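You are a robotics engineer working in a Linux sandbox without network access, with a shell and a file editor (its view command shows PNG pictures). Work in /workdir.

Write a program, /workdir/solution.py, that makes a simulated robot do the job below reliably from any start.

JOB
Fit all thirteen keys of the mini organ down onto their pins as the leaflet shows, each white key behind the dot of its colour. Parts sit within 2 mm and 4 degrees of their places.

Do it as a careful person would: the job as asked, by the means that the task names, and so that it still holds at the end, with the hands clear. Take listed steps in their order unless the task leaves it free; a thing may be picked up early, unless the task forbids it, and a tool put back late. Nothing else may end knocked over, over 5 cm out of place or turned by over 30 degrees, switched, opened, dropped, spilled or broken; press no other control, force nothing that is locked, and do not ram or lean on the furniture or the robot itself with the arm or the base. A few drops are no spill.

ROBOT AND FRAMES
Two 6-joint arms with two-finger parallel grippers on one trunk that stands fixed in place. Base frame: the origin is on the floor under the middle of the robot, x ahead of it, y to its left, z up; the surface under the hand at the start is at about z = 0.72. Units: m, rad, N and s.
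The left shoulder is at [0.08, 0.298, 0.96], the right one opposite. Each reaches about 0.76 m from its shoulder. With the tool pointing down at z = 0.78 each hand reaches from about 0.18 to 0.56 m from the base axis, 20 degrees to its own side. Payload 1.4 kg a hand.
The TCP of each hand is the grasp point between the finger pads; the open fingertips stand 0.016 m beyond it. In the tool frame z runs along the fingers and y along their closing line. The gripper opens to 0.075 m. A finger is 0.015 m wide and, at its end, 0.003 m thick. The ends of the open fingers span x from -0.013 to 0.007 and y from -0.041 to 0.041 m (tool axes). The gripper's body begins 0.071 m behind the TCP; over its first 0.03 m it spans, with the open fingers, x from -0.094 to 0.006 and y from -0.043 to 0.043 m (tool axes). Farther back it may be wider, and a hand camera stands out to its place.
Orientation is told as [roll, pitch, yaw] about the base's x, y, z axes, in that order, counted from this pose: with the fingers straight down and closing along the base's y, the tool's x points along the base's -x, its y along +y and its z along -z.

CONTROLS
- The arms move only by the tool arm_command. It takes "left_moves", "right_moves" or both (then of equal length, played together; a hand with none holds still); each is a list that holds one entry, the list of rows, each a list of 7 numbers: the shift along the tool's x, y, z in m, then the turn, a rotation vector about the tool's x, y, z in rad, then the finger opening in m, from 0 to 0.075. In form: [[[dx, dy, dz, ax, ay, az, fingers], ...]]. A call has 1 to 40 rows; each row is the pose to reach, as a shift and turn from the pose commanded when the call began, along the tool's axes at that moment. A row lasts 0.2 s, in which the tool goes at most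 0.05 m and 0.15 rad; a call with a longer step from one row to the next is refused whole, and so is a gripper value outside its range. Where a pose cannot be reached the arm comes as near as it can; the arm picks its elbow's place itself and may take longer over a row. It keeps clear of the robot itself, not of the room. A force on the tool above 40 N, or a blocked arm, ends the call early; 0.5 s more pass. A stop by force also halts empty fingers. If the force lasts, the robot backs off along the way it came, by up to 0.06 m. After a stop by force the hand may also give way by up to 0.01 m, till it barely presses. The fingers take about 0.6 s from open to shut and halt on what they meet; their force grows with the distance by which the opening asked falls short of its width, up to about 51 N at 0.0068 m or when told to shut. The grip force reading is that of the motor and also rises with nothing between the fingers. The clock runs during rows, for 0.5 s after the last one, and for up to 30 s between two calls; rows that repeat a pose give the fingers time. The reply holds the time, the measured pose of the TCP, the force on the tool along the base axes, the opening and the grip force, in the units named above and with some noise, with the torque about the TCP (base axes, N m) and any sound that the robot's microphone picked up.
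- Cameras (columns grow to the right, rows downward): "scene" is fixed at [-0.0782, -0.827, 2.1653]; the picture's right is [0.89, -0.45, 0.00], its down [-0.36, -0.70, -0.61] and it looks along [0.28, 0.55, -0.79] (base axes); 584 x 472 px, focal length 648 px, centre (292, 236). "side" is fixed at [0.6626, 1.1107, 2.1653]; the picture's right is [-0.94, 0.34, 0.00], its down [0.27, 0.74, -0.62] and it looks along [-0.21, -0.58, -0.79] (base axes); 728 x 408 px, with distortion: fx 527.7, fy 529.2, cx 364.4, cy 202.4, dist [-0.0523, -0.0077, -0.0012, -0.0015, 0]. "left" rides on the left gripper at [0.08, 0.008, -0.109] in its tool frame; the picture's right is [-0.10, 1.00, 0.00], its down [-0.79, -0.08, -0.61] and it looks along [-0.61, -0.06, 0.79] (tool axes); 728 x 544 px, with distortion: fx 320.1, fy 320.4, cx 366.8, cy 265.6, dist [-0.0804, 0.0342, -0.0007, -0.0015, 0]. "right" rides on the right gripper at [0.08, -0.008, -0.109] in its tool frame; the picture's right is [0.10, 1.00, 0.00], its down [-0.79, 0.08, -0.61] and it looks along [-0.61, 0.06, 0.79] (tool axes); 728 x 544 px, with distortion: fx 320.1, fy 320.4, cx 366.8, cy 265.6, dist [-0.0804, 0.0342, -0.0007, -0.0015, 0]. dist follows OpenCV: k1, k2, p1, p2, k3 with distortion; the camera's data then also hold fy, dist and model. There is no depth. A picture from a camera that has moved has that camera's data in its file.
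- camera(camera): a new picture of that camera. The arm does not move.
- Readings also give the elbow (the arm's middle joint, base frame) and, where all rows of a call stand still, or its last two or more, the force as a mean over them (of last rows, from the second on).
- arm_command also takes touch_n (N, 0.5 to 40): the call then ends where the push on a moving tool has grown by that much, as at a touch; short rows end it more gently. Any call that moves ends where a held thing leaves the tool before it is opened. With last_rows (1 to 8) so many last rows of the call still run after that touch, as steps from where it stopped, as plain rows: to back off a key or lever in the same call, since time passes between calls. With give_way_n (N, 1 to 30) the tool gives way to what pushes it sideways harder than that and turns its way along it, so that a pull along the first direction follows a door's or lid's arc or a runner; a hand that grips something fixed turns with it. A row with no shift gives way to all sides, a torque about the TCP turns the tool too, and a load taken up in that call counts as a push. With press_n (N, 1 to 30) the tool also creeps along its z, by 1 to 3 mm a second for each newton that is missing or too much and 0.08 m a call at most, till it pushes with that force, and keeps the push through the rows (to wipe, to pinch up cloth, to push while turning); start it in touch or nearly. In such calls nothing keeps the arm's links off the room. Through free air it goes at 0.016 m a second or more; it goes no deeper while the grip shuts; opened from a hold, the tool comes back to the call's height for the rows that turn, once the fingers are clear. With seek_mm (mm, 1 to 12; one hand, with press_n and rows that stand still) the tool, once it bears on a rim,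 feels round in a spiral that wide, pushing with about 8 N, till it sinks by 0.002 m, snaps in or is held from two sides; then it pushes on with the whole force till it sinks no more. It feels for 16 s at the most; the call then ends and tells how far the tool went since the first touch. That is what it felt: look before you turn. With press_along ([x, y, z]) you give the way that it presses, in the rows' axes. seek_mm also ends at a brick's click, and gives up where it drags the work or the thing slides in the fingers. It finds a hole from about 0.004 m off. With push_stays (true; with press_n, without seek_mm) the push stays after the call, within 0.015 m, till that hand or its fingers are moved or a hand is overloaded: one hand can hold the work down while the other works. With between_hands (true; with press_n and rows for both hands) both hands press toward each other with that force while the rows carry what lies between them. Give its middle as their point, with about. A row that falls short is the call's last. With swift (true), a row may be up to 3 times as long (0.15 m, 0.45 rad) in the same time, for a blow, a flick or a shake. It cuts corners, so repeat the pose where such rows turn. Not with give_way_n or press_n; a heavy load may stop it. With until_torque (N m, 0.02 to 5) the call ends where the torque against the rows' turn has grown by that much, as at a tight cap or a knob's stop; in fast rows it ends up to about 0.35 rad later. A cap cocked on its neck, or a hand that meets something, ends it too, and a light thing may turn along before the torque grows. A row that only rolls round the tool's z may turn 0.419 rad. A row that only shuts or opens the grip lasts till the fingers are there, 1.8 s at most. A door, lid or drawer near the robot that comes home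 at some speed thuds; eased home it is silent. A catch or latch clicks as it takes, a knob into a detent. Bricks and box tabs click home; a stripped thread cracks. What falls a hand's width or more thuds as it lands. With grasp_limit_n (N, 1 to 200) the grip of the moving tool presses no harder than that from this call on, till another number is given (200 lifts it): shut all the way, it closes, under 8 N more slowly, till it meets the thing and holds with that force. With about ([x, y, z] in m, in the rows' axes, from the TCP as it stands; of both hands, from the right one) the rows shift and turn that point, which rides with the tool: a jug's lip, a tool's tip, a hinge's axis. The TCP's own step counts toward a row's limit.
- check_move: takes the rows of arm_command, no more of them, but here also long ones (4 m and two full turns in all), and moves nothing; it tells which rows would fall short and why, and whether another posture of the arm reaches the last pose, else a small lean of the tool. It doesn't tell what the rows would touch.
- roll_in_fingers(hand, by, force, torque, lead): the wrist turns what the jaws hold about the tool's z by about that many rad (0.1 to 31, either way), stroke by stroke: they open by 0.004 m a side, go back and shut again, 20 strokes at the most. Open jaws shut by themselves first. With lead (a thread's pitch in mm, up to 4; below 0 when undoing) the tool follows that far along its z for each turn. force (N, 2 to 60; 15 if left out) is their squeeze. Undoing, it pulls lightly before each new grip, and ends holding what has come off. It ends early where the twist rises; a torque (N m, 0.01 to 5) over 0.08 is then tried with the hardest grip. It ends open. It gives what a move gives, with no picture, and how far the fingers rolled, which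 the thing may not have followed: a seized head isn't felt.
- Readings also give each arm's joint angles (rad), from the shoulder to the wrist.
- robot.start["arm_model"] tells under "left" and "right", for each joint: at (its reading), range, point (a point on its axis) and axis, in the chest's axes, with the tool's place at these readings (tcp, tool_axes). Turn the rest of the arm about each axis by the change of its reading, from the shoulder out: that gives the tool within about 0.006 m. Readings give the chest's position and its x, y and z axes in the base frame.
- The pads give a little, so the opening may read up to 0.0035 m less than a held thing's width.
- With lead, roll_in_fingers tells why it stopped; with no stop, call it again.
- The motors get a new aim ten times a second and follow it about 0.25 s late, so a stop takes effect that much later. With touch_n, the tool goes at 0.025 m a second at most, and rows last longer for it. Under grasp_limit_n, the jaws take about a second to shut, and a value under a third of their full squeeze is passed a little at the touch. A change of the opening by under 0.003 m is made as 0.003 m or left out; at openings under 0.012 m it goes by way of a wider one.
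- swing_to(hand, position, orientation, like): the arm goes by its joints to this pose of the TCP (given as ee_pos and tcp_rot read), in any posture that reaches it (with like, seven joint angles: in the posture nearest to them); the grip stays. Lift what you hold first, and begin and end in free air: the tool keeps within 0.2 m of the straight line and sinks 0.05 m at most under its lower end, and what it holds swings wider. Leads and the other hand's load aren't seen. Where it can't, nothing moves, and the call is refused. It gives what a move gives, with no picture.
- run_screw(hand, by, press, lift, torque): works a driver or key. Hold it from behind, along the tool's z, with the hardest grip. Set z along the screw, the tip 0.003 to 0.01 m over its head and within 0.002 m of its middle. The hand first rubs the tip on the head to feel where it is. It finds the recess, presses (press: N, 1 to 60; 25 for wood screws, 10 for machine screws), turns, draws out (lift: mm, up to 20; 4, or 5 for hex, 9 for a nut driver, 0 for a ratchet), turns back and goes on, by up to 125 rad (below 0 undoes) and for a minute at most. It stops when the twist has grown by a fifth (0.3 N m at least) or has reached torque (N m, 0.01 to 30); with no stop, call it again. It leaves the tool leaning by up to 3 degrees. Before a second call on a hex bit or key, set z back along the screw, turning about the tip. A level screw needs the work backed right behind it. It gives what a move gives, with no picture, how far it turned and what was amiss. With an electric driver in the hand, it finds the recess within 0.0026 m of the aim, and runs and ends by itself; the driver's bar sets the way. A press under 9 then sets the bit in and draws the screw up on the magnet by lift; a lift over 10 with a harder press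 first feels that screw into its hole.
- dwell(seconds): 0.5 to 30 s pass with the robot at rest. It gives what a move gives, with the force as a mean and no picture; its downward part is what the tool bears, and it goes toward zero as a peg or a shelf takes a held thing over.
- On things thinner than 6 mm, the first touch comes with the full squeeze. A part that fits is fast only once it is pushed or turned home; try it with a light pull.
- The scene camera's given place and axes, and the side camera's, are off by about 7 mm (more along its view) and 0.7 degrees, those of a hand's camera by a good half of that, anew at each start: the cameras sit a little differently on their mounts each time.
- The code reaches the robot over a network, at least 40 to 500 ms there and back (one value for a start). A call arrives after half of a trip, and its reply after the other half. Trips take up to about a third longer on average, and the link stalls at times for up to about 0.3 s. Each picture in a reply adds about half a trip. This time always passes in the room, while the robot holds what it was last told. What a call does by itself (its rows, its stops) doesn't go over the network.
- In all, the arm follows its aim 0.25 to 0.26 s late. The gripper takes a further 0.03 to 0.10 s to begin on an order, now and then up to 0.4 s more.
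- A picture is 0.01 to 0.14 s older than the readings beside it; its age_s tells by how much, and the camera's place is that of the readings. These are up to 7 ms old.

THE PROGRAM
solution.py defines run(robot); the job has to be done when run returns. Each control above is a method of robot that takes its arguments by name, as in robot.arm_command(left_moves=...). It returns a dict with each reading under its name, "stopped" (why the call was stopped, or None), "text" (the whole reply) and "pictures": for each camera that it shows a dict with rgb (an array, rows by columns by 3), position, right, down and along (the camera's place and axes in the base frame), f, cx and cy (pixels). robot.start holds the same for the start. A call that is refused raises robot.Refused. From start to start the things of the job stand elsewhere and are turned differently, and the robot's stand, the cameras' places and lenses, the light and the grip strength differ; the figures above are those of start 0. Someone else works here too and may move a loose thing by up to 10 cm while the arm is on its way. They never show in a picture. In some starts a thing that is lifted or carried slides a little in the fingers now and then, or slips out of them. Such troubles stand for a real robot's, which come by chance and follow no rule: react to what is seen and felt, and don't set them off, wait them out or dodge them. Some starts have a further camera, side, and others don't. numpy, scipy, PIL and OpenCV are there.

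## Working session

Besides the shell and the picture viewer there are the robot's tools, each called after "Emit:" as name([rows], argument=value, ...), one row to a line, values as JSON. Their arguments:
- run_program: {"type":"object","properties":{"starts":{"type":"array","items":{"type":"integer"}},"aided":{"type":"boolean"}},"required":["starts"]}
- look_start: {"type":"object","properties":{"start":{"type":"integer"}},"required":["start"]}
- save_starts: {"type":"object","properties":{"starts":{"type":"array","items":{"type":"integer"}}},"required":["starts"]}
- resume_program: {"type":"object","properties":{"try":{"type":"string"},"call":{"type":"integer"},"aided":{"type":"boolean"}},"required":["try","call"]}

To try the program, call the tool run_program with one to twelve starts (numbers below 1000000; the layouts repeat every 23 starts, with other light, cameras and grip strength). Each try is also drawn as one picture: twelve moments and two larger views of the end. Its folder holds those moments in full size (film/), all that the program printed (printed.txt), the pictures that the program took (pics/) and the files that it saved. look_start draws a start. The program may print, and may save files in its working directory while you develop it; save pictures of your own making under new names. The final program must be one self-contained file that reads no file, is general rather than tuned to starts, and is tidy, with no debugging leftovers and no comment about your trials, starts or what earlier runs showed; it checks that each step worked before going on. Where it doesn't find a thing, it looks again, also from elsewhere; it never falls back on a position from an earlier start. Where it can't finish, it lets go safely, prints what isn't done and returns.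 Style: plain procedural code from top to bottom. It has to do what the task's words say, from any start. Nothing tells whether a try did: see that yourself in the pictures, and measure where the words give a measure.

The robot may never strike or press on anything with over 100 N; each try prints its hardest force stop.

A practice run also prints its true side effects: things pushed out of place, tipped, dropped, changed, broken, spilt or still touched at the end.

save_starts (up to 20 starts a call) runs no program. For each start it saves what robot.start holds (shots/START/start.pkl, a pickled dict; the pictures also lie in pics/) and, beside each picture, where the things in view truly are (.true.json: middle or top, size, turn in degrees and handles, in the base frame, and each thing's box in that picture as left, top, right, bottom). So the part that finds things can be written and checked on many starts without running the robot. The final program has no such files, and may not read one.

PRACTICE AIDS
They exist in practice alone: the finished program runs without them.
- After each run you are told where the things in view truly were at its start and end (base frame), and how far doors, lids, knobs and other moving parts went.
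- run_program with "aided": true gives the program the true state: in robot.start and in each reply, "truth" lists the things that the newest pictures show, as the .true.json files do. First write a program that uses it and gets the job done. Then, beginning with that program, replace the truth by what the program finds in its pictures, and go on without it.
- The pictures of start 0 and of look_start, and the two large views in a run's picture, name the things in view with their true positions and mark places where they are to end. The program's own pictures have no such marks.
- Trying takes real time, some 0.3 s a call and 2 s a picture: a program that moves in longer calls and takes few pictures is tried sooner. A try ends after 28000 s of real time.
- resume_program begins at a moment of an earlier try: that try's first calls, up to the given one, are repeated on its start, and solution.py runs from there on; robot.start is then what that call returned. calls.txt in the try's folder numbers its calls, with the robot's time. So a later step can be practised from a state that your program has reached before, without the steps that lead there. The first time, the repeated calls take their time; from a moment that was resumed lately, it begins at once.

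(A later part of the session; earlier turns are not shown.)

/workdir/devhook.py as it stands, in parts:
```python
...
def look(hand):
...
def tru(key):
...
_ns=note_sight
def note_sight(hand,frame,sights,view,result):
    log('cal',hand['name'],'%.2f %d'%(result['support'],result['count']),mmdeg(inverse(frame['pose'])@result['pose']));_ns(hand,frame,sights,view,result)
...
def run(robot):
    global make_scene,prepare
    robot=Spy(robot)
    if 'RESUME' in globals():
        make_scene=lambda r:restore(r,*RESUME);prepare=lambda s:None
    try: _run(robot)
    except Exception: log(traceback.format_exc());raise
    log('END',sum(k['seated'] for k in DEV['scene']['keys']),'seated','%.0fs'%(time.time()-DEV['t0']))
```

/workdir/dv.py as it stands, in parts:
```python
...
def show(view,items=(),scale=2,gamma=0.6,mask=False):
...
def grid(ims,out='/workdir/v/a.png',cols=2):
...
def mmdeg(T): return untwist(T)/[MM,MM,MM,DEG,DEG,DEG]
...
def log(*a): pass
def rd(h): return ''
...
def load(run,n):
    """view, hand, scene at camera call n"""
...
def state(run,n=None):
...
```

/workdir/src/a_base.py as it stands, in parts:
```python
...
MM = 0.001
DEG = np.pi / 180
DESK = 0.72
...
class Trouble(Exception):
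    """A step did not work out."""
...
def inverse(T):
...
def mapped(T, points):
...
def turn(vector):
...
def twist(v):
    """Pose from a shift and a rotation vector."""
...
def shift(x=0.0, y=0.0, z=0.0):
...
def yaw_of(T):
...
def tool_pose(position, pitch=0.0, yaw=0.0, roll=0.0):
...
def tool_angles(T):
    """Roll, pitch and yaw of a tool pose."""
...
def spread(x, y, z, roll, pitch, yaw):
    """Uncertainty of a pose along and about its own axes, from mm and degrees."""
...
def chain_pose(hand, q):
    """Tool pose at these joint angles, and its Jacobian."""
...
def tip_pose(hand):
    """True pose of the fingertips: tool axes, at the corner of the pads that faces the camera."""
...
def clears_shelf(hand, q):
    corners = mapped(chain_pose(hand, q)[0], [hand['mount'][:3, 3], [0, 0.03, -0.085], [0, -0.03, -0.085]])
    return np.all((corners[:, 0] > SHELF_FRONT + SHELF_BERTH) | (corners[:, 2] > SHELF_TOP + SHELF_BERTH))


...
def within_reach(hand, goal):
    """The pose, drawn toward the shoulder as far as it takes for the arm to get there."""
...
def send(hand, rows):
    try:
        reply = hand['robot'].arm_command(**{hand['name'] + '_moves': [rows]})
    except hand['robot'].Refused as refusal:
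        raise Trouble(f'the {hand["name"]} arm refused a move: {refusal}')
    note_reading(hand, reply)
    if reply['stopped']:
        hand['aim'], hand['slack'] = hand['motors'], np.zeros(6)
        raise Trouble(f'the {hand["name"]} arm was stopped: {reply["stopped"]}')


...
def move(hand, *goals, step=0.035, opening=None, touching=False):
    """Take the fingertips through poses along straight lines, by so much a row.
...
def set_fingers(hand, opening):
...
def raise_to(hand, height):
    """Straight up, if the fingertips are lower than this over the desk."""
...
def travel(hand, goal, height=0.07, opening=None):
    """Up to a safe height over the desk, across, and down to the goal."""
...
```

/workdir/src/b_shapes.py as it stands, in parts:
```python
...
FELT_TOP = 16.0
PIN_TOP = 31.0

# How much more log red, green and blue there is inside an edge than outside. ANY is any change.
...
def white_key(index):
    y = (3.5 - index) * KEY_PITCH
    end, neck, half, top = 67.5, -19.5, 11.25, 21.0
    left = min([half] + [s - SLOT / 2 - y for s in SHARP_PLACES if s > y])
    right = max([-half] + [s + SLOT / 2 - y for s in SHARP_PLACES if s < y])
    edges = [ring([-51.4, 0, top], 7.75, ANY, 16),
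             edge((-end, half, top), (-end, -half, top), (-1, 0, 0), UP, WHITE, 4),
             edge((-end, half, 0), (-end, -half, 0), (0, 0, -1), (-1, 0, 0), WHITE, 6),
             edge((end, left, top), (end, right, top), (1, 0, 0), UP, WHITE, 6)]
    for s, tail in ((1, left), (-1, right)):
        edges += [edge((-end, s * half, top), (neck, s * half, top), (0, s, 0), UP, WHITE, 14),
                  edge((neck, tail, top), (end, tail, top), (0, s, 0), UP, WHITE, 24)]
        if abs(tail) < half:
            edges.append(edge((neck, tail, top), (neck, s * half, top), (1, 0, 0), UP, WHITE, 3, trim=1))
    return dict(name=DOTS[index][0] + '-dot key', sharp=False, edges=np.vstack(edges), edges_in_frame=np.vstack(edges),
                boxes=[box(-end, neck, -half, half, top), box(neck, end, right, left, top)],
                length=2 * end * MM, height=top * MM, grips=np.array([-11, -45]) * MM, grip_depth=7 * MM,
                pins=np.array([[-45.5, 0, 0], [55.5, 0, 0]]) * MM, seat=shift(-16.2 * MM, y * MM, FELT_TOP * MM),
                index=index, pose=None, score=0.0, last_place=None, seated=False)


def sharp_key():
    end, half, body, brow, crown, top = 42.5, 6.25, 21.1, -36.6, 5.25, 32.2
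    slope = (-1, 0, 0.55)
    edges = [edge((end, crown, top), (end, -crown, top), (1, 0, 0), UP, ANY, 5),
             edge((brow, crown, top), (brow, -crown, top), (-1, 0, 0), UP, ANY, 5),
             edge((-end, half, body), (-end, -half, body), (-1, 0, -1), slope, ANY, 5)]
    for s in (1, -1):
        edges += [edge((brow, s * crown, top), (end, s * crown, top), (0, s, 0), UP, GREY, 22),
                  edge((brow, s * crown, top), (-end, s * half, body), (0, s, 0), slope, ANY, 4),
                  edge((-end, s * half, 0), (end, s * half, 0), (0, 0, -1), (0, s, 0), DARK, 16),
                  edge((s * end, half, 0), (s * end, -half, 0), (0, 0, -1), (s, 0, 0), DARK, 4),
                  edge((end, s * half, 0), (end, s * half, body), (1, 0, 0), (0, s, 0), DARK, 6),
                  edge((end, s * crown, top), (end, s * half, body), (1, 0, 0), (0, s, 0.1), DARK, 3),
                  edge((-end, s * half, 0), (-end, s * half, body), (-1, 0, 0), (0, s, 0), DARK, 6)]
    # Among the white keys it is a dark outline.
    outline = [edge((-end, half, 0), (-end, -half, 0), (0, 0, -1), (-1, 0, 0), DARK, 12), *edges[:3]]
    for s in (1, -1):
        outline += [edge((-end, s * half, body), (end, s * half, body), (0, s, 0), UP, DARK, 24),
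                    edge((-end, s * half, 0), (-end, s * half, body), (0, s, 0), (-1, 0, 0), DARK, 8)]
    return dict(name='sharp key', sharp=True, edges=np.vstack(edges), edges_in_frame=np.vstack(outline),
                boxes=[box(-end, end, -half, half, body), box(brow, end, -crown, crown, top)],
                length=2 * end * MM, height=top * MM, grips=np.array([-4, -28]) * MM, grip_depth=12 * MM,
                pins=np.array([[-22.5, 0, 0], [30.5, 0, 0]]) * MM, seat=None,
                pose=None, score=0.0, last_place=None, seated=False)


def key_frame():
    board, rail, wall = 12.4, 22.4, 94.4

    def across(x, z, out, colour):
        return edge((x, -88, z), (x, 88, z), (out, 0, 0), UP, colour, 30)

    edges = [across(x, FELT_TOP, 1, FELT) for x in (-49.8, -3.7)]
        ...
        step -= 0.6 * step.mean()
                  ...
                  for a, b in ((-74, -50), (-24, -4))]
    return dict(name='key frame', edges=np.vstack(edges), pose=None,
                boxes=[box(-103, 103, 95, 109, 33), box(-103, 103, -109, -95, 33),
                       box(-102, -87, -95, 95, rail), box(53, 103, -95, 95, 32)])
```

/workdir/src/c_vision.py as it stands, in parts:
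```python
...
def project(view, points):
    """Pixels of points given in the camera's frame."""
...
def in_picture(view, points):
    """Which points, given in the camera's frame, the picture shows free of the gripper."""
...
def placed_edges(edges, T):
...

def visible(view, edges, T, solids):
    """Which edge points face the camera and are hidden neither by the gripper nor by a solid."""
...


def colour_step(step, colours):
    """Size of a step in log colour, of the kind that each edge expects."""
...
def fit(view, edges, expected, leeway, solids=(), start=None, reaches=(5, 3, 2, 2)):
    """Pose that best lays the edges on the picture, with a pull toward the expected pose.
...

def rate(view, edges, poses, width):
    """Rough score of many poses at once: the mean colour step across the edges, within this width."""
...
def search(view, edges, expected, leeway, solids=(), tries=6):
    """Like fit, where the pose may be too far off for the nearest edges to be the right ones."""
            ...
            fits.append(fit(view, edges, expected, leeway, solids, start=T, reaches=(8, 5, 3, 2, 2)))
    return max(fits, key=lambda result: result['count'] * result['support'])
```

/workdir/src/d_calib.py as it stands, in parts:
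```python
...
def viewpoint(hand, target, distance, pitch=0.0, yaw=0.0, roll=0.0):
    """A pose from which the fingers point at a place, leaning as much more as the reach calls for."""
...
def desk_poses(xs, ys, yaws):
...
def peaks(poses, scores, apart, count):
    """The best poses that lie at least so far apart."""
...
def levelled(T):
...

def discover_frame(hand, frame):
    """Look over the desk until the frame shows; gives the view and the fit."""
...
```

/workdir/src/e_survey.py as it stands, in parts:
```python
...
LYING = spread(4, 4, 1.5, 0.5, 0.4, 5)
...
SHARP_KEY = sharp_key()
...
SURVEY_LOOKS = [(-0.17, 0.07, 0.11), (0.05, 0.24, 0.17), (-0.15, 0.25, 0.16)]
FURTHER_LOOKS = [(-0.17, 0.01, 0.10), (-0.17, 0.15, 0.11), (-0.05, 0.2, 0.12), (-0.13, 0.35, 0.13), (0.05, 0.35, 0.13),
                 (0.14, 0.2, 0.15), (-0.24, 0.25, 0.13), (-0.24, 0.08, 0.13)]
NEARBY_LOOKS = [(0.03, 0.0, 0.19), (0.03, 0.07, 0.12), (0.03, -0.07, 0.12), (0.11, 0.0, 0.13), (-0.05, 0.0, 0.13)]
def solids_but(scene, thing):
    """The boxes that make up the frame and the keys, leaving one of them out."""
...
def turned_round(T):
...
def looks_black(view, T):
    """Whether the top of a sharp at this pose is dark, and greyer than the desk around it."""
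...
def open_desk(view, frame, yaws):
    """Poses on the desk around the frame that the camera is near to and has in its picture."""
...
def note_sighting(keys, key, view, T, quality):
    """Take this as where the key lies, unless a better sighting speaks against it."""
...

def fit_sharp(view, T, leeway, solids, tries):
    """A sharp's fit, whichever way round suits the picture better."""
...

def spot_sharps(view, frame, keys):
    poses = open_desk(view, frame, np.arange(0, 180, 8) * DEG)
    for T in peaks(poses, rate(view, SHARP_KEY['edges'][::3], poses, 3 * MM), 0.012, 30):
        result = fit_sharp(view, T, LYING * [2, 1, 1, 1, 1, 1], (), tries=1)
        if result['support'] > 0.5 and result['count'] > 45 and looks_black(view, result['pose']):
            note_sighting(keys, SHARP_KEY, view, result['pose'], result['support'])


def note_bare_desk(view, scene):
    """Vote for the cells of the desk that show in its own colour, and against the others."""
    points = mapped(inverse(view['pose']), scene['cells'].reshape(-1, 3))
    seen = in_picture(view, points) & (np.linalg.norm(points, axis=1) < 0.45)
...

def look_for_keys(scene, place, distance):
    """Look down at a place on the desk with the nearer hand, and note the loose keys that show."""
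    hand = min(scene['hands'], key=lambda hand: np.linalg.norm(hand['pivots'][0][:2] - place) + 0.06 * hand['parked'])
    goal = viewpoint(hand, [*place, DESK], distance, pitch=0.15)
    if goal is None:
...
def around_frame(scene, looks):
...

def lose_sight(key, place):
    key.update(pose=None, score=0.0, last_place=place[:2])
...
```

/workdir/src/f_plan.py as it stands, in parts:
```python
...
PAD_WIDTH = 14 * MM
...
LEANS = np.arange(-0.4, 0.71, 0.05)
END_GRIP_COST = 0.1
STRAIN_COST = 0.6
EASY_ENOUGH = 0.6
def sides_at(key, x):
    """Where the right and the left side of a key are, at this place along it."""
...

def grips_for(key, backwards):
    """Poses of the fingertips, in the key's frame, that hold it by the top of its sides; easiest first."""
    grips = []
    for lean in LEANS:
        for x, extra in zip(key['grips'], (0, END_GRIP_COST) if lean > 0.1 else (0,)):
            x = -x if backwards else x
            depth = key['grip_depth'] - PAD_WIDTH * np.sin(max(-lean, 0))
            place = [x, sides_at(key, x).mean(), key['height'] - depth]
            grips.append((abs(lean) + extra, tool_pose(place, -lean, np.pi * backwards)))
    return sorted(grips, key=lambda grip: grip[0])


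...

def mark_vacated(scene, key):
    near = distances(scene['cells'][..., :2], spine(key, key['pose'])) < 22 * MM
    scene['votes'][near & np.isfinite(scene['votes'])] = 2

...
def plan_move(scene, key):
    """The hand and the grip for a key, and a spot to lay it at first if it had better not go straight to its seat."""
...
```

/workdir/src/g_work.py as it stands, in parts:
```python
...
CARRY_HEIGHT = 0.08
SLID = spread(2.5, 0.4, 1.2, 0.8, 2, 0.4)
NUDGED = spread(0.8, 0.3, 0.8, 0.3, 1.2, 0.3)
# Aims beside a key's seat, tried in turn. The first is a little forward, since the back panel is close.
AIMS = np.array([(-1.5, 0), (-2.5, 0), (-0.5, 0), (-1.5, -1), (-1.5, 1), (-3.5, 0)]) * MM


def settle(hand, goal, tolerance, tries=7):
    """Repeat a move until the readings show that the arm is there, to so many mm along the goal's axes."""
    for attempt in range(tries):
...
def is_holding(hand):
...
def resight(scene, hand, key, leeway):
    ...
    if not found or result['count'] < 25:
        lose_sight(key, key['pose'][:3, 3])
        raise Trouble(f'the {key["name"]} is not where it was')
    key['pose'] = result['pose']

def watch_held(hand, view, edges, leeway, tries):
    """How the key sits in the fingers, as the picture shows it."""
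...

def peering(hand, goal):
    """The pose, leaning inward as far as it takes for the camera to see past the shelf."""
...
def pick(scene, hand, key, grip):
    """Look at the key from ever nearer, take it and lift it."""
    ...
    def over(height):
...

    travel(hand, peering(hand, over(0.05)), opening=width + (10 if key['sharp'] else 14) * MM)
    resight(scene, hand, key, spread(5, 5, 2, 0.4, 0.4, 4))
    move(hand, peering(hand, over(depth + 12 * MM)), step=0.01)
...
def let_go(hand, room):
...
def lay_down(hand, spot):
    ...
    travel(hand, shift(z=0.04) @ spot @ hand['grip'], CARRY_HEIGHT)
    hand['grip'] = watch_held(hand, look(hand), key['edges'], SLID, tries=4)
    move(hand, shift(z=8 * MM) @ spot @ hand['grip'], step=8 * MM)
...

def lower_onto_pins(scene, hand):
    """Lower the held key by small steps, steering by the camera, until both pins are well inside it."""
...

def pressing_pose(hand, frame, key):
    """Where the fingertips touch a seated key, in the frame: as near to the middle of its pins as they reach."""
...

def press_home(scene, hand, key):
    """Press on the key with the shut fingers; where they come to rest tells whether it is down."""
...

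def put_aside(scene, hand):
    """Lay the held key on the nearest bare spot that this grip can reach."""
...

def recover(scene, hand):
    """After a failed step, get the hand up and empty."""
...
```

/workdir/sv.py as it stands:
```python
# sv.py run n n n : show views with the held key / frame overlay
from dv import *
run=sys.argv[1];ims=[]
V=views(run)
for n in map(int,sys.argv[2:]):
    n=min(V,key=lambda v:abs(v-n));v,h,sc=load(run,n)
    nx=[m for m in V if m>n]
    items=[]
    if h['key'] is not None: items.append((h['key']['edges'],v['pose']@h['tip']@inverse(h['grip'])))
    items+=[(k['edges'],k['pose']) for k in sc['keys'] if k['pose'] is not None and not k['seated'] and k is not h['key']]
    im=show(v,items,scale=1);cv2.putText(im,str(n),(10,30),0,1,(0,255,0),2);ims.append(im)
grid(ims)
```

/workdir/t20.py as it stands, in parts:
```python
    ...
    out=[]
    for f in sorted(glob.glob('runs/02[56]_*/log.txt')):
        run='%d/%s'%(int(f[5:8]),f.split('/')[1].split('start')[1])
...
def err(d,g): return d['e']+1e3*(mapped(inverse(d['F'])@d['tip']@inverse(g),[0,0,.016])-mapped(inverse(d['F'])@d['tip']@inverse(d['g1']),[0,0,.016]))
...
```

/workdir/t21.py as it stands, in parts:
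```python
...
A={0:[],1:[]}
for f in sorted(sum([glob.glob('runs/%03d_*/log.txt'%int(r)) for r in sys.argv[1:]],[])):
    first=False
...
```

View /workdir/v/a.png

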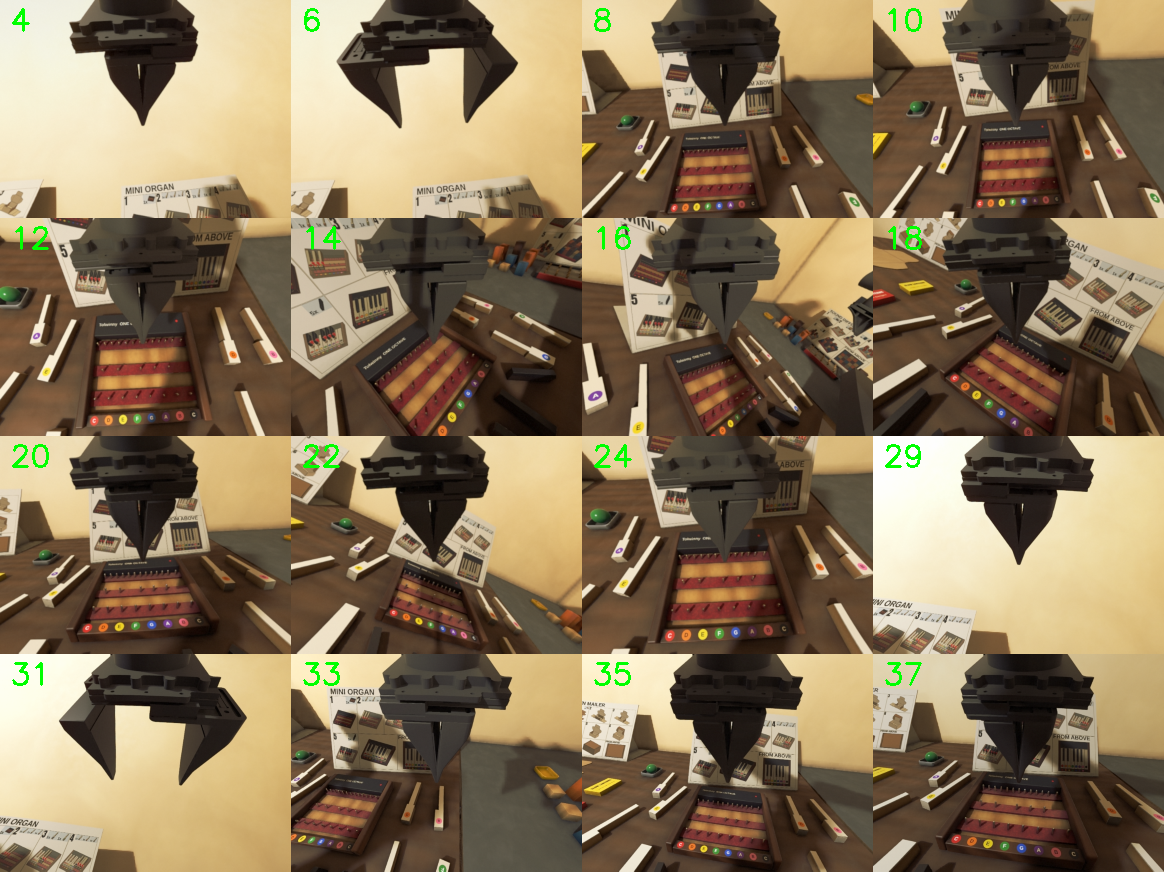

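```bash
cd /workdir && cp -r src src_c4 && python3 - <<'E'
import re
def sub(f,a,b,n=1):
    s=open(f).read();assert a in s,(f,a);open(f,'w').write(s.replace(a,b) if n==0 else s.replace(a,b,n))
A='src/a_base.py'
sub(A,"""    corners = mapped(chain_pose(hand, q)[0], [hand['mount'][:3, 3], [0, 0.03, -0.085], [0, -0.03, -0.085]])
""","""    body = [(x, y, -0.085) for x in (0, -0.085) for y in (-0.03, 0.03)]
    corners = mapped(chain_pose(hand, q)[0], [hand['mount'][:3, 3], *body])
""")
sub(A,"""    if reply['stopped']:
        hand['aim'], hand['slack'] = hand['motors'], np.zeros(6)
        raise Trouble(f'the {hand["name"]} arm was stopped: {reply["stopped"]}')
""","""    if reply['stopped'] or 'out of reach' in reply['text']:
        hand['aim'], hand['slack'] = hand['motors'], np.zeros(6)
        raise Trouble(f'the {hand["name"]} arm was stopped: {reply["stopped"] or "out of reach"}')
""")
B='src/b_shapes.py'
sub(B,"""grips=np.array([-11, -45]) * MM, grip_depth=7 * MM,
                pins=np.array([[-45.5, 0, 0], [55.5, 0, 0]]) * MM, seat=shift(-16.2 * MM, y * MM, FELT_TOP * MM),
                index=index, pose=None, score=0.0, last_place=None, seated=False)""",
"""grip_depth=7 * MM, grips=np.array([-11, -45, -62, 12, 35]) * MM,
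                pins=np.array([[-45.5, 0, 0], [55.5, 0, 0]]) * MM, seat=shift(-16.2 * MM, y * MM, FELT_TOP * MM),
                seeming=shift(-0.6 * MM, 0, 0.7 * MM), index=index, **NOT_YET_SEEN)""")
sub(B,"""grips=np.array([-4, -28]) * MM, grip_depth=12 * MM,
                pins=np.array([[-22.5, 0, 0], [30.5, 0, 0]]) * MM, seat=None,
                pose=None, score=0.0, last_place=None, seated=False)""",
"""grip_depth=12 * MM, grips=np.array([-4, -28, -36, 12, 25]) * MM,
                pins=np.array([[-22.5, 0, 0], [30.5, 0, 0]]) * MM, seat=None,
                seeming=shift(0.8 * MM, 0, -0.6 * MM), **NOT_YET_SEEN)""")
sub(B,"""PIN_TOP = 31.0
""","""NOT_YET_SEEN = dict(pose=None, score=0.0, last_pose=None, crowded=np.zeros(0), seated=False, home=False)
""")
F='src/f_plan.py'
sub(F,"""END_GRIP_COST = 0.1
""","""GRIP_COSTS = (0, 0.1, 0.2, 0.2, 0.25)
CROWDED_COST = 0.7
""")
sub(F,'''def grips_for(key, backwards):
    """Poses of the fingertips, in the key's frame, that hold it by the top of its sides; easiest first."""
    grips = []
    for lean in LEANS:
        for x, extra in zip(key['grips'], (0, END_GRIP_COST) if lean > 0.1 else (0,)):
            x = -x if backwards else x
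            depth = key['grip_depth'] - PAD_WIDTH * np.sin(max(-lean, 0))
            place = [x, sides_at(key, x).mean(), key['height'] - depth]
            grips.append((abs(lean) + extra, tool_pose(place, -lean, np.pi * backwards)))
    return sorted(grips, key=lambda grip: grip[0])
''','''def crowded_places(scene, key):
    """Places along a key at which something else is in the way of a finger."""
    points = np.array([[x, side + way * gap * MM, key['height'] - key['grip_depth']]
                       for x in np.arange(-0.5, 0.5, 0.02) * key['length']
                       for side, way in zip(sides_at(key, x), (-1, 1)) for gap in (3, 6, 9, 12)])
    taken = np.zeros(len(points), bool)
    for place, corners in solids_but(scene, key):
        inside = mapped(inverse(place) @ key['pose'], points)
        taken |= np.all((inside > corners[0]) & (inside < corners[1]), axis=1)
    return points[taken, 0]


def is_crowded(key, grip):
    return np.any(np.abs(key['crowded'] - mapped(grip, [-PAD_WIDTH / 2, 0, 0])[0]) < 11 * MM)


def grips_for(key, backwards):
    """Poses of the fingertips, in the key's frame, that hold it by the top of its sides; easiest first."""
    grips = []
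    for lean in LEANS:
        choices = len(key['grips']) if len(key['crowded']) else 2 if lean > 0.1 else 1
        for x, extra in zip(key['grips'][:choices] * (-1 if backwards else 1), GRIP_COSTS):
            depth = key['grip_depth'] - PAD_WIDTH * np.sin(max(-lean, 0))
            grip = tool_pose([x, sides_at(key, x).mean(), key['height'] - depth], -lean, np.pi * backwards)
            grips.append((abs(lean) + extra + CROWDED_COST * is_crowded(key, grip), grip))
    return sorted(grips, key=lambda grip: grip[0])
''')
E
grep -n "last_place" -r src devhook.py | cut -c1-140
```

```text
src/e_survey.py:185:    key.update(pose=None, score=0.0, last_place=place[:2])
src/e_survey.py:193:    if key['last_place'] is not None:
src/e_survey.py:194:        looks = [(key['last_place'] + [x, y], distance) for x, y, distance in NEARBY_LOOKS] + looks
devhook.py:12:        keys=[{k:a for k,a in t.items() if k in('pose','seat','score','last_place','seated')} for t in ks])
```

```bash
cd /workdir && cat > t23.py <<'E'
from dv import *
import os
R=[]
for D in sorted(glob.glob('runs/02[56]_*')):
    run='%d/%s'%(int(D[5:8]),D.split('start')[1]);L=open(D+'/log.txt').read().splitlines()
    ns=[int(l[1:l.index(']')]) for l in L if '] survey' in l]
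    n0=[int(l[1:l.index(']')]) for l in L if '] STATE' in l][0]
    st=state(run,n0)
    for n in [n for n in ns if n<=n0]:
        v,h,sc=load(run,n)
        for i,k in enumerate(st['keys'][8:]):
            if k['pose'] is None: continue
            if visible(v,k['edges'],k['pose'],()).sum()<50: continue
            a=search(v,k['edges'],levelled(k['pose']),LYING*[.5,.5,1,1,1,.4],(),1);b=search(v,k['edges'],turned_round(levelled(k['pose'])),LYING*[.5,.5,1,1,1,.4],(),1)
            c=mapped(inverse(k['pose']),v['pose'][:3,3])
            if max(a['support'],b['support'])>.5 and max(a['count'],b['count'])>45: R.append([int(D.split('start')[1]),n,i,a['count']*a['support']-b['count']*b['support'],a['support'],b['support'],np.linalg.norm(c)*1e3,np.degrees(np.arctan2(c[1],c[0])),(a['pose'][2,3]-DESK)*1e3,(b['pose'][2,3]-DESK)*1e3])
R=np.array(R);np.save('dirs.npy',R)
print(len(R),'wrong',(R[:,3]<=0).sum(),np.percentile(R[:,3],[1,5,10,25,50,75]));print(R[R[:,3]<=0][:20])
tot={}
for r in R: tot[(r[0],r[2])]=tot.get((r[0],r[2]),0)+r[3]
print(np.sort(list(tot.values()))[:12])
E
time python3 t23.py | head -40
```

```text
195 wrong 1 [ 3.58  7.22  9.73 15.27 22.29 30.34]
[[   0.     62.      0.     -1.3     0.64    0.66  250.13 -151.04   -0.82    0.31]]
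[27.9  39.74 39.91 43.2  44.24 45.03 46.32 50.3  53.04 53.85 54.24 54.95]
real	0m8.707s
user	0m8.654s
sys	0m0.132s
```

```bash
cd /workdir && python3 - <<'E'
def sub(f,a,b,n=1):
    s=open(f).read();assert a in s,(f,a);open(f,'w').write(s.replace(a,b) if n==0 else s.replace(a,b,n))
def between(f,a,b,new):
    s=open(f).read();i=s.index(a);j=s.index(b,i) if b else len(s);open(f,'w').write(s[:i]+new+s[j:])
C='src/c_vision.py'
sub(C,"""    return max(fits, key=lambda result: result['count'] * result['support'])
""","""    return max(fits, key=merit_of)
""")
sub(C,'''def rate(view,''','''def merit_of(result):
    return result['count'] * result['support']


def rate(view,''')
D='src/d_calib.py'
between(D,'def discover_frame','def note_sight','''def spot_frame(view, edges, poses):
    """The frame's fit, starting from the likeliest of these poses, or None if the picture does not show it."""
    starts = peaks(poses, rate(view, edges[::4], poses, 6 * MM), 0.03, 6)
    fits = [search(view, edges, T, spread(12, 18, 10, 3, 3, 3), tries=10) for T in starts]
    return max(filter(is_frame, fits), key=merit_of, default=None)


def discover_frame(hand, frame):
    """Look over the desk until the frame shows; gives the view and the fit."""
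    poses = desk_poses(np.arange(0.3, 0.75, 0.006), np.arange(-0.3, 0.35, 0.012), np.arange(-32, 33, 8) * DEG)
    for x, y, pitch in ((0.36, 0.12, -0.2), (0.42, 0.0, -0.4), (0.28, 0.05, 0.0), (0.40, 0.28, -0.2)):
        travel(hand, tool_pose([x, hand['side'] * y, 0.95], pitch), opening=0.0)
        view = look(hand)
        result = spot_frame(view, frame['edges'], poses)
        if result:
            return view, result
    raise Trouble(f'the {hand["name"]} camera does not find the key frame')


''')
S='src/e_survey.py'
between(S,'def fit_sharp','def note_bare_desk','''def spot_sharps(view, frame, keys):
    edges, poses = SHARP_KEY['edges'], open_desk(view, frame, np.arange(0, 180, 8) * DEG)
    for T in peaks(poses, rate(view, edges[::3], poses, 3 * MM), 0.012, 30):
        T = levelled(search(view, edges, T, LYING * [2, 1, 1, 1, 1, 1], tries=1)['pose'])
        result = max((search(view, edges, way, LYING / [2, 2, 1, 1, 1, 2.5], tries=1) for way in (T, turned_round(T))),
                     key=merit_of)
        if result['support'] > 0.5 and result['count'] > 45 and looks_black(view, result['pose']):
            note_sighting(keys, SHARP_KEY, view, result['pose'], result['support'])


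''')
sub(S,"""    hand = min(scene['hands'], key=lambda hand: np.linalg.norm(hand['pivots'][0][:2] - place) + 0.06 * hand['parked'])
""","""    hand = nearer_hand(scene, place)
""")
sub(S,'''def look_for_keys(''','''def nearer_hand(scene, place):
    return min(scene['hands'], key=lambda hand: np.linalg.norm(hand['pivots'][0][:2] - place) + 0.06 * hand['parked'])


def look_for_keys(''')
between(S,'def lose_sight',None,'''def lose_sight(key):
    key.update(last_pose=key['pose'], pose=None, score=0.0, seated=False)


def find_key(scene, key):
    """Look until the key shows: first around where it was last, then all over the desk."""
    for other in scene['keys']:
        other['score'] *= 0.9
    looks = around_frame(scene, SURVEY_LOOKS + FURTHER_LOOKS)
    if key['last_pose'] is not None:
        looks = [(key['last_pose'][:2, 3] + [x, y], distance) for x, y, distance in NEARBY_LOOKS] + looks
    for place, distance in looks:
        look_for_keys(scene, place, distance)
        if key['pose'] is not None:
            return
    raise Trouble(f'the {key["name"]} is nowhere to be seen')


def organ_edges(scene):
    """The edges of the frame and of the keys that are in it."""
    seated = [placed_edges(key['edges_in_frame'], key['seat']) for key in scene['keys'] if key['seated']]
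    return np.vstack([scene['frame']['edges'], *seated])


def note_frame(scene, T):
    scene['frame'].update(pose=T, lost=False)
    for key in scene['keys']:
        if key['seated']:
            key['pose'] = T @ key['seat']


def find_frame(scene):
    """Look for the frame from higher up, around where it was."""
    old = scene['frame']['pose']
    steps, edges = np.arange(-0.12, 0.12, 0.005), organ_edges(scene)
    poses = desk_poses(old[0, 3] + steps, old[1, 3] + steps[::2], yaw_of(old) + np.arange(-30, 31, 6) * DEG)
    for x, y, distance in NEARBY_LOOKS:
        hand = next((hand for hand in scene['hands'] if not hand['parked']), scene['hands'][0])
        goal = viewpoint(hand, mapped(old, [x - 0.05, y, 0.02]), distance)
        if goal is None:
            continue
        travel(hand, goal, height=0.1)
        view = look(hand)
        solids = [(key['pose'], corners) for key in scene['keys'] if key['seated'] for corners in key['boxes']]
        result = spot_frame(view, edges[unhidden(view, mapped(old, edges[:, :3]), solids)], poses)
        if result:
            return note_frame(scene, result['pose'])
    raise Trouble('the key frame is nowhere to be seen')
''')
between(C,'def visible','def colour_step','''def unhidden(view, points, solids):
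    """Which points have none of these boxes between them and the camera."""
    camera, seen = view['pose'][:3, 3], np.ones(len(points), bool)
    distance = np.linalg.norm(points - camera, axis=1)
    for place, corners in solids:
        ray = (points - camera) @ place[:3, :3] + 1e-9
        a, b = (corners - mapped(inverse(place), camera))[:, None] / ray
        enter, leave = np.minimum(a, b).max(1), np.maximum(a, b).min(1)
        seen &= ~((enter < leave) & (leave > 0) & (enter < 1 - 3 * MM / distance))
    return seen


def visible(view, edges, T, solids):
    """Which edge points face the camera and are hidden neither by the gripper nor by a solid."""
    local = placed_edges(edges, inverse(view['pose']) @ T)
    points = local[:, :3]
    facing = (local[:, 9:12] * points).sum(1) < -0.05 * np.linalg.norm(points, axis=1)
    return facing & in_picture(view, points) & unhidden(view, mapped(T, edges[:, :3]), solids)


''')
sub('src/b_shapes.py',"edges=np.vstack(edges), pose=None,\n","edges=np.vstack(edges), pose=None, lost=False,\n")
sub('src/f_plan.py',"""    mark_vacated(scene, key)
    direct""","""    mark_vacated(scene, key)
    key['crowded'] = crowded_places(scene, key)
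    direct""")

G='src/g_work.py'
between(G,'SLID =','def settle','''SLID = spread(2.5, 0.4, 1.2, 0.8, 2, 0.4)
SLID_FAR = spread(7, 0.5, 3, 1.2, 9, 0.5)
NUDGED = spread(0.8, 0.3, 0.8, 0.3, 1.2, 0.3)
# Aims beside a key's seat, tried in turn. Most are a little forward, since the back panel is close.
AIMS = np.array([(-0.7, 0), (-0.7, 0), (-1.7, 0), (0.4, 0), (-0.7, -0.9), (-0.7, 0.9)]) * MM


''')
sub(G,"""        lose_sight(key, key['pose'][:3, 3])
        raise Trouble(f'the {key["name"]} is not where it was')""","""        lose_sight(key)
        raise Trouble(f'the {key["name"]} is not where it was')""")
between(G,'def watch_held','def peering','''def watch_held(hand, view, edges, grip, closely=False):
    """How the key sits in the fingers, as the picture shows it. Unless watched closely, it may have slid far."""
    tip = view['pose'] @ hand['tip']
    expected = tip @ inverse(grip)
    result = search(view, edges, expected, NUDGED if closely else SLID, tries=1 if closely else 4)
    if not closely:
        slid = search(view, edges, expected, SLID_FAR, tries=16)
        if merit_of(slid) > 1.15 * merit_of(result) + 2:
            log('NOTE slid far', merit_of(slid), merit_of(result))
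            result = slid
    log('held', '%.2f %d' % (result['support'], result['count']), mmdeg(inverse(expected) @ result['pose']))
    return inverse(result['pose']) @ tip


def watch_frame(scene, view):
    """Measure where the frame is as this camera sees it."""
    frame = scene['frame']
    result = search(view, organ_edges(scene), frame['pose'], spread(2, 2.5, 1.5, 0.3, 0.3, 0.4), solids_but(scene, frame), tries=2)
    log('frame', '%.2f %d' % (result['support'], result['count']), mmdeg(inverse(frame['pose']) @ result['pose']))
    if result['support'] < 0.5:
        frame['lost'] = True
        raise Trouble('the key frame is not where it was')
    note_frame(scene, result['pose'])


''')
sub(G,"""    travel(hand, peering(hand, over(0.05)), opening=width + (10 if key['sharp'] else 14) * MM)
""","""    room = 6 if is_crowded(key, grip) else 10 if key['sharp'] else 14
    travel(hand, peering(hand, over(0.05)), opening=width + room * MM)
""")
sub(G,"""        lose_sight(key, key['pose'][:3, 3])
        raise Trouble(f'the fingers missed""","""        lose_sight(key)
        raise Trouble(f'the fingers missed""")
sub(G,"hand['grip'] = watch_held(hand, look(hand), key['edges'], SLID, tries=4)","hand['grip'] = watch_held(hand, look(hand), key['edges'], hand['grip'])")
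between(G,'def lower_onto_pins','def pressing_pose','''def lower_at(scene, hand, aim):
    """Lower the held key by small steps, steering by the camera; tells whether both pins got well inside it."""
    key, frame = hand['key'], scene['frame']
    seat = key['seat'] @ key['seeming']
    # A sharp is first held over the fronts of the white keys, against which it shows well.
    forward = (22 - 30 * tool_angles(hand['grip'])[1]) * MM if key['sharp'] else 0
    travel(hand, within_reach(hand, frame['pose'] @ shift(-forward, 0, 40 * MM) @ seat @ hand['grip']), CARRY_HEIGHT)
    view = look(hand)
    grip = hand['grip'] = watch_held(hand, view, key['edges_in_frame'], hand['grip'])
    asked, stalls = 40 * MM, 0
    for _ in range(14):
        if not is_holding(hand):
            raise Trouble(f'the {key["name"]} slipped out')
        key['pose'] = view['pose'] @ hand['tip'] @ inverse(grip)
        watch_frame(scene, view)
        offset = inverse(frame['pose'] @ seat) @ key['pose']
        holes = mapped(offset, key['pins']) - key['pins']
        height, aside = holes[:, 2].max(), np.abs(holes[:, :2] - aim).max()
        log('    key at', mmdeg(inverse(frame['pose'] @ key['seat']) @ key['pose']), 'asked %.1f' % (asked * 1e3), rd(hand), tru(key))
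        stalls = stalls + 1 if asked < 24 * MM and height > asked + 3.5 * MM else 0
        if height < 9.5 * MM or (stalls > 1 and height < 12.5 * MM):
            return True
        if stalls > (0 if height > 14 * MM and aside > 2 * MM else 1 if height > 13.5 * MM else 2):
            break
        if height > 30 * MM or (height > 22.5 * MM and aside > 1.4 * MM):
            heights = [max(height, 26 * MM), 26 * MM]
        else:
            heights = [height + 0.5 * MM, height - 7 * MM]
        asked = heights[-1]
        place = aim if height > 13 * MM else holes[:, :2].mean(0)
        goals = [within_reach(hand, frame['pose'] @ shift(*place, z) @ seat @ grip) for z in heights]
        move(hand, *goals, step=(4 if height > 30 * MM else 1.7) * MM, touching=asked < 24 * MM)
        view = look(hand)
        if not key['sharp']:
            grip = watch_held(hand, view, key['edges'], grip, closely=True)
    log('NOTE blocked')
    move(hand, within_reach(hand, shift(z=20 * MM) @ tip_pose(hand)), step=5 * MM, touching=True)
    return False


def set_on_pins(scene, hand):
    key = hand['key']
    if not any(lower_at(scene, hand, aim) for aim in AIMS):
        if key['sharp']:
            hand['grip'] = turned_round(np.eye(4)) @ hand['grip']
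        raise Trouble(f'the {key["name"]} does not go onto its pins')
    let_go(hand, 6.5 * MM)
    key.update(seated=True, hand=hand)


''')
between(G,'def press_home','def put_aside','''def press_home(scene, key):
    """Press on the key with the shut fingers; where they come to rest tells whether it is down."""
    frame, hand = scene['frame'], key['hand']
    touch = pressing_pose(hand, frame, key)
    move(hand, within_reach(hand, shift(z=key['grip_depth'] + 8 * MM) @ tip_pose(hand)), step=6 * MM)
    set_fingers(hand, 0.0)
    move(hand, within_reach(hand, shift(z=20 * MM) @ frame['pose'] @ touch), step=0.015)
    settle(hand, within_reach(hand, shift(z=7 * MM) @ frame['pose'] @ touch), (4, 2, 4), tries=3)
    for push in (6 * MM, 12 * MM, 20 * MM):
        move(hand, within_reach(hand, shift(z=-push) @ frame['pose'] @ touch), step=2 * MM, touching=True)
        key['pose'] = frame['pose'] @ key['seat']
        watch_frame(scene, look(hand))
        rest = (inverse(frame['pose']) @ tip_pose(hand))[:3, 3] - touch[:3, 3]
        log('pressed', rest * 1e3, rd(hand))
        if rest[2] < 1.3 * MM:
            break
    raise_to(hand, 0.075)
    if not -2.5 * MM < rest[2] < 1.3 * MM:
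        raise Trouble(f'the {key["name"]} is not down on its pins')
    key['home'] = True


''')
between(G,'def recover',None,'''def free_hands(scene):
    """After a failed step, get the hands up and empty."""
    for hand in scene['hands']:
        if hand['key'] is not None:
            hand['key']['pose'] = tip_pose(hand) @ inverse(hand['grip'])
            if not is_holding(hand):
                lose_sight(hand['key'])
                hand['key'] = None
        raise_to(hand, 0.075)
        if scene['frame']['lost'] and not hand['parked']:
            find_frame(scene)
        if hand['key'] is not None:
            put_aside(scene, hand)


def bring_on(scene, key):
    """Take the key one stage further: to a handier spot, or onto its pins."""
    if key['pose'] is None:
        find_key(scene, key)
    hand, grip, spot = plan_move(scene, key)
    log('=====', key['name'], hand['name'], 'pitch %.2f x %d' % (tool_angles(grip)[1], grip[0, 3] * 1e3), 'back' * int(grip[0, 0] > 0), '' if spot is None else ('->', spot[:2, 3], int(yaw_of(spot) / DEG)), 'NOTE crowded' * (len(key['crowded']) > 0))
    pick(scene, hand, key, grip)
    if spot is None:
        set_on_pins(scene, hand)
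    else:
        lay_down(hand, spot)


def fit_key(scene, key):
    """Bring one key to its seat, going back as far as it takes whenever a step fails."""
    for _ in range(10):
        try:
            free_hands(scene)
            if not key['seated']:
                bring_on(scene, key)
            if key['seated']:
                return press_home(scene, key)
        except Trouble as trouble:
            log('TROUBLE', trouble)
    raise Trouble(f'the {key["name"]} is not in its place')
''')
sub('devhook.py',"'last_place','seated')","'last_pose','seated','home')")
sub('devhook.py',"k['seated'] for k in DEV","k['home'] for k in DEV")
E
cat > t24.py <<'E'
from dv import *
import time
LOGS=[]
def log(*a): LOGS.append(a)
n_=0;t0=time.time()
for D in sorted(glob.glob('runs/02[56]_*')):
    run='%d/%s'%(int(D[5:8]),D.split('start')[1]);first=False
    for l in open(D+'/log.txt'):
        if '=====' in l: first=True;lay='->' in l
        if '] held' in l and first:
            first=False;n=int(l[1:l.index(']')]);v,h,sc=load(run,n);k=h['key'];LOGS.clear();n_+=1
            watch_held(h,v,k['edges'] if lay else k['edges_in_frame'],h['grip'])
            if len(LOGS)>1: print(run,n,k['name'],np.array(LOGS[0][1:]),LOGS[1][1:])
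print(n_,time.time()-t0)
E
python3 t24.py | head -30
```

```text
182 56.417555809020996
```

```bash
cd /workdir && python3 sv.py 26/4 197 200 && sed -n '/\[19[0-9]\]/p;/\[20[0-3]\]/p' runs/026_start4/log.txt | grep -v move | cut -c1-170 | head
```

```text
[190] dot 4 [0.98 1.1  1.17 0.85 0.05 0.49 0.88 0.72]
[190] resight blue-dot key True 1.00 108 [ 0.1   0.36 -0.05 -0.    0.02 -0.01]
[192] at grip [-0.06  0.17  0.76  0.09 -0.21  0.19]
[193] shut F [0.6, 0.2, 0.5] gap 10.5
[197] SEEN blue-dot key [0.349, -0.105, 0.765] 174.0 tilt 13 prev [375. -97. 730.  81.   0.]
[197] held 0.69 27 [-5.51 -0.36  1.68  0.5   2.41 -0.36]
[200] laid [ 2.51 -0.46  3.63 -0.22 -0.43 -0.11]
[201] ===== blue-dot key left pitch -0.15 x -11  
```

View /workdir/v/a.png

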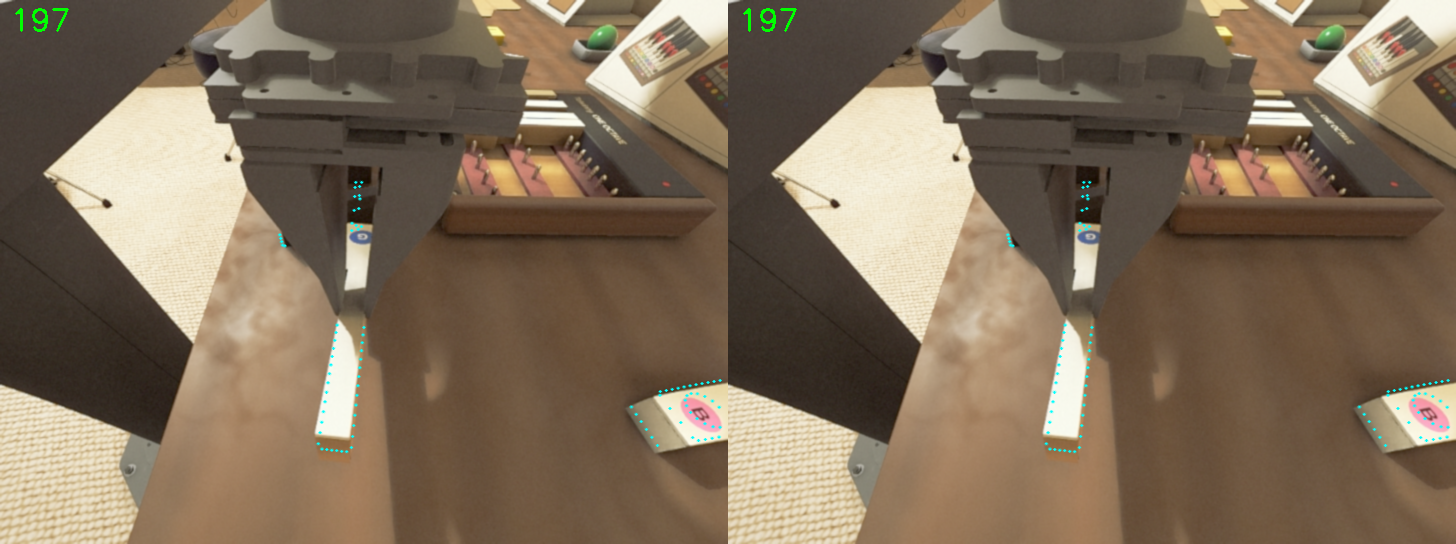

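```bash
cd /workdir && cat > t25.py <<'E'
from dv import *
v,h,sc=load('26/4',197);k=h['key'];tip=v['pose']@h['tip'];ex=tip@inverse(h['grip'])
pad=mapped(h['grip'],[-.007,0,-.003])
ims=[]
for a in (0,-8,-13,-16):
    T=ex@shift(*pad)@twist([0,0,0,0,a*DEG,0])@shift(*-pad)
    r=search(v,k['edges'],T,SLID,tries=4);print(a,r['support'],r['count'],mmdeg(inverse(ex)@r['pose']))
    ims.append(show(v,[(k['edges'],r['pose'])],scale=2,mask=True)[300:950,560:860])
for i in range(4):
    r=search(v,k['edges'],ex,SLID_FAR,tries=16);print(r['support'],r['count'],mmdeg(inverse(ex)@r['pose']))
grid(ims,cols=4)
E
python3 t25.py
```

```text
0 0.6923076923076923 27 [-5.51 -0.36  1.68  0.5   2.41 -0.36]
-8 0.8809523809523809 37 [  4.23  -0.02  -2.86   0.18 -12.89  -0.09]
-13 0.7073170731707317 29 [  5.19   0.13  -1.26  -0.16 -13.81   0.15]
-16 0.7073170731707317 29 [  5.51   0.17  -0.75  -0.24 -14.08   0.2 ]
0.9047619047619048 38 [  3.19  -0.13  -4.6    0.41 -12.09  -0.14]
0.9047619047619048 38 [  3.19  -0.13  -4.6    0.41 -12.09  -0.14]
0.9047619047619048 38 [  3.19  -0.13  -4.59   0.42 -12.09  -0.14]
0.9047619047619048 38 [  3.19  -0.13  -4.59   0.41 -12.09  -0.14]
```

View /workdir/v/a.png

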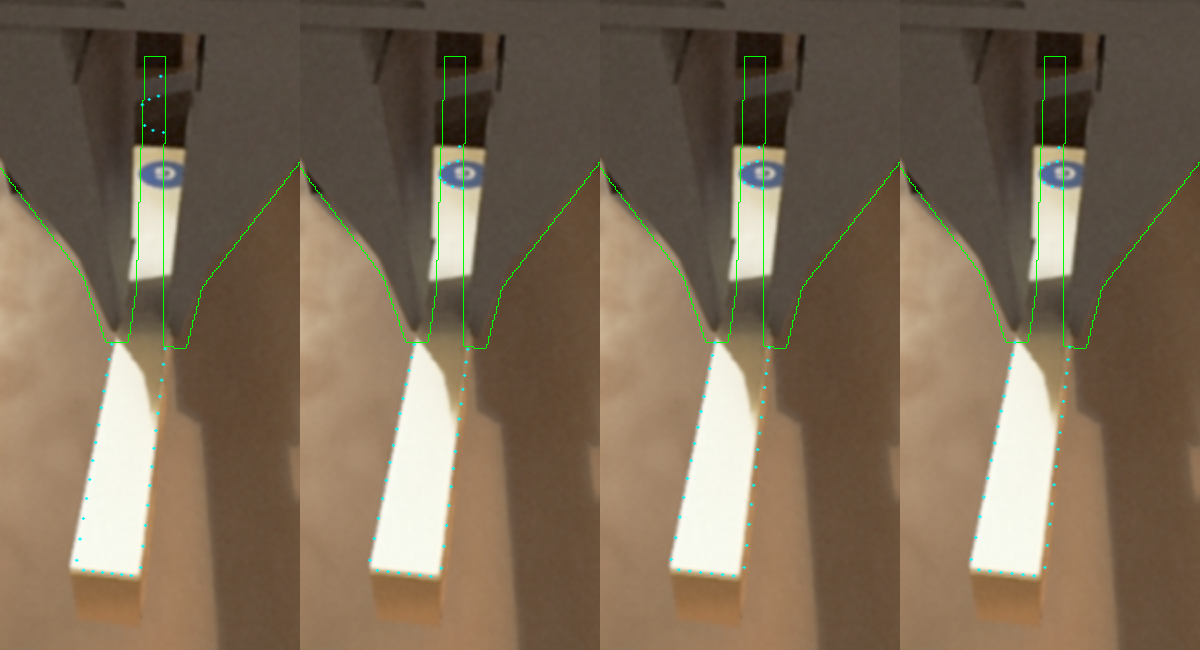

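```bash
cd /workdir && sed -i 's/^n_=0/import dv;dv.log=log;n_=0/' t24.py && python3 t24.py | head -30
```

```text
25/6 554 sharp key [34.24 27.16] ('0.80 43', array([-1.95,  0.35,  1.7 , -0.25, -0.1 , -0.18]))
25/6 647 sharp key [30.25 20.43] ('0.69 44', array([-10.24,  -1.01,   4.47,   0.41,   7.63,   0.78]))
26/12 673 sharp key [50.21 40.36] ('0.87 58', array([-1.78, -0.15,  4.58, -0.9 ,  0.28,  0.36]))
26/2 220 blue-dot key [68.06 47.04] ('0.97 70', array([ 0.99,  0.07,  6.27,  0.35, -0.03, -0.2 ]))
26/4 197 blue-dot key [34.38 18.69] ('0.90 38', array([  3.19,  -0.13,  -4.59,   0.41, -12.09,  -0.14]))
26/4 395 sharp key [45.15 37.31] ('0.82 55', array([-0.22, -0.39,  0.16,  0.73,  1.03,  0.19]))
26/5 362 sharp key [33.98 25.09] ('0.72 47', array([-2.82, -0.04,  3.73,  0.39, -1.14,  0.48]))
26/5 505 sharp key [46.29 34.52] ('0.86 54', array([-0.8 ,  0.05,  6.05,  0.13, -1.34, -0.25]))
182 51.45279145240784
```

```bash
cd /workdir && cat > t26.py <<'E'
from t20 import *
import dv
h=dict()
for d in D:
    tipm=inverse(d['v']['pose'])@d['tip']
    g=watch_held(dict(tip=tipm),d['v'],SHARP_KEY['edges_in_frame'],d['g0'])
    e=err(d,g)
    if np.abs(e-d['e']).max()>1 or np.abs(e-[.8,0,-.6]).max()>1.6: print(d['run'],d['n'],d['pitch'],'old',d['e'],'new',e,'prior',err(d,d['g0']))
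E
python3 t26.py | head -30
```

```text
25/10 468 -0.5 old [-1.4 -0.2  2. ] new [-1.4 -0.3  2. ] prior [0.2 0.1 2.7]
25/10 498 -0.55 old [-1.1  0.   0.9] new [-1.1  0.   0.9] prior [0.9 0.3 0.6]
25/6 554 -0.7 old [0.4 0.1 2.7] new [0.4 0.1 2.7] prior [ 1.1 -0.3  1.5]
25/6 583 -0.65 old [0.  0.4 1.1] new [-0.   0.4  1.1] prior [ 0.1 -0.  -0.4]
26/11 443 -0.25 old [ 0.7 -0.8  0. ] new [-2.4  0.   6.4] prior [ 1.8 -0.3 -0.6]
26/12 515 0.0 old [-0.2 -0.1  2.3] new [-0.2 -0.1  2.3] prior [-0.2 -0.   1.6]
26/12 734 -0.15 old [-0.2  0.2  1.7] new [-0.2  0.2  1.7] prior [ 2.1  0.3 -1. ]
26/5 362 -0.35 old [ 0.1 -0.6  0.6] new [-1.7 -0.2  3.6] prior [ 1.5 -0.1 -0.1]
26/5 505 -0.25 old [ 1.1  0.6 -0.8] new [-1.5  0.   3.9] prior [-0.3 -0.  -2.1]
```

```bash
cd /workdir && cat > t27.py <<'E'
from t20 import *
ims=[];ims2=[]
E=SHARP_KEY['edges_in_frame']
for run,n in (('26/11',443),('26/5',362),('26/5',505),('26/12',515),('26/12',734),('25/10',468)):
    d=[d for d in D if d['run']==run and d['n']==n][0];v=d['v']
    T=d['tip']@inverse(d['g1']);T=pose(np.eye(3),-d['F'][:3,:3]@d['e']*1e-3)@T
    u,w=project(v,mapped(inverse(v['pose'])@T,[-.02,0,.02]));u=int((728-u)*3);w=int((544-w)*3)
    best=max([search(v,E,d['tip']@inverse(d['g0']),SLID_FAR,tries=16) for _ in range(3)],key=merit_of)
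    ims.append(show(v,[(E,T)],scale=3,gamma=.5)[w-260:w+200,u-110:u+110]);ims2.append(show(v,[(E,best['pose'])],scale=3,gamma=.5)[w-260:w+200,u-110:u+110])
grid(ims+ims2,cols=6)
E
python3 t27.py
```

```text
(no output)
```

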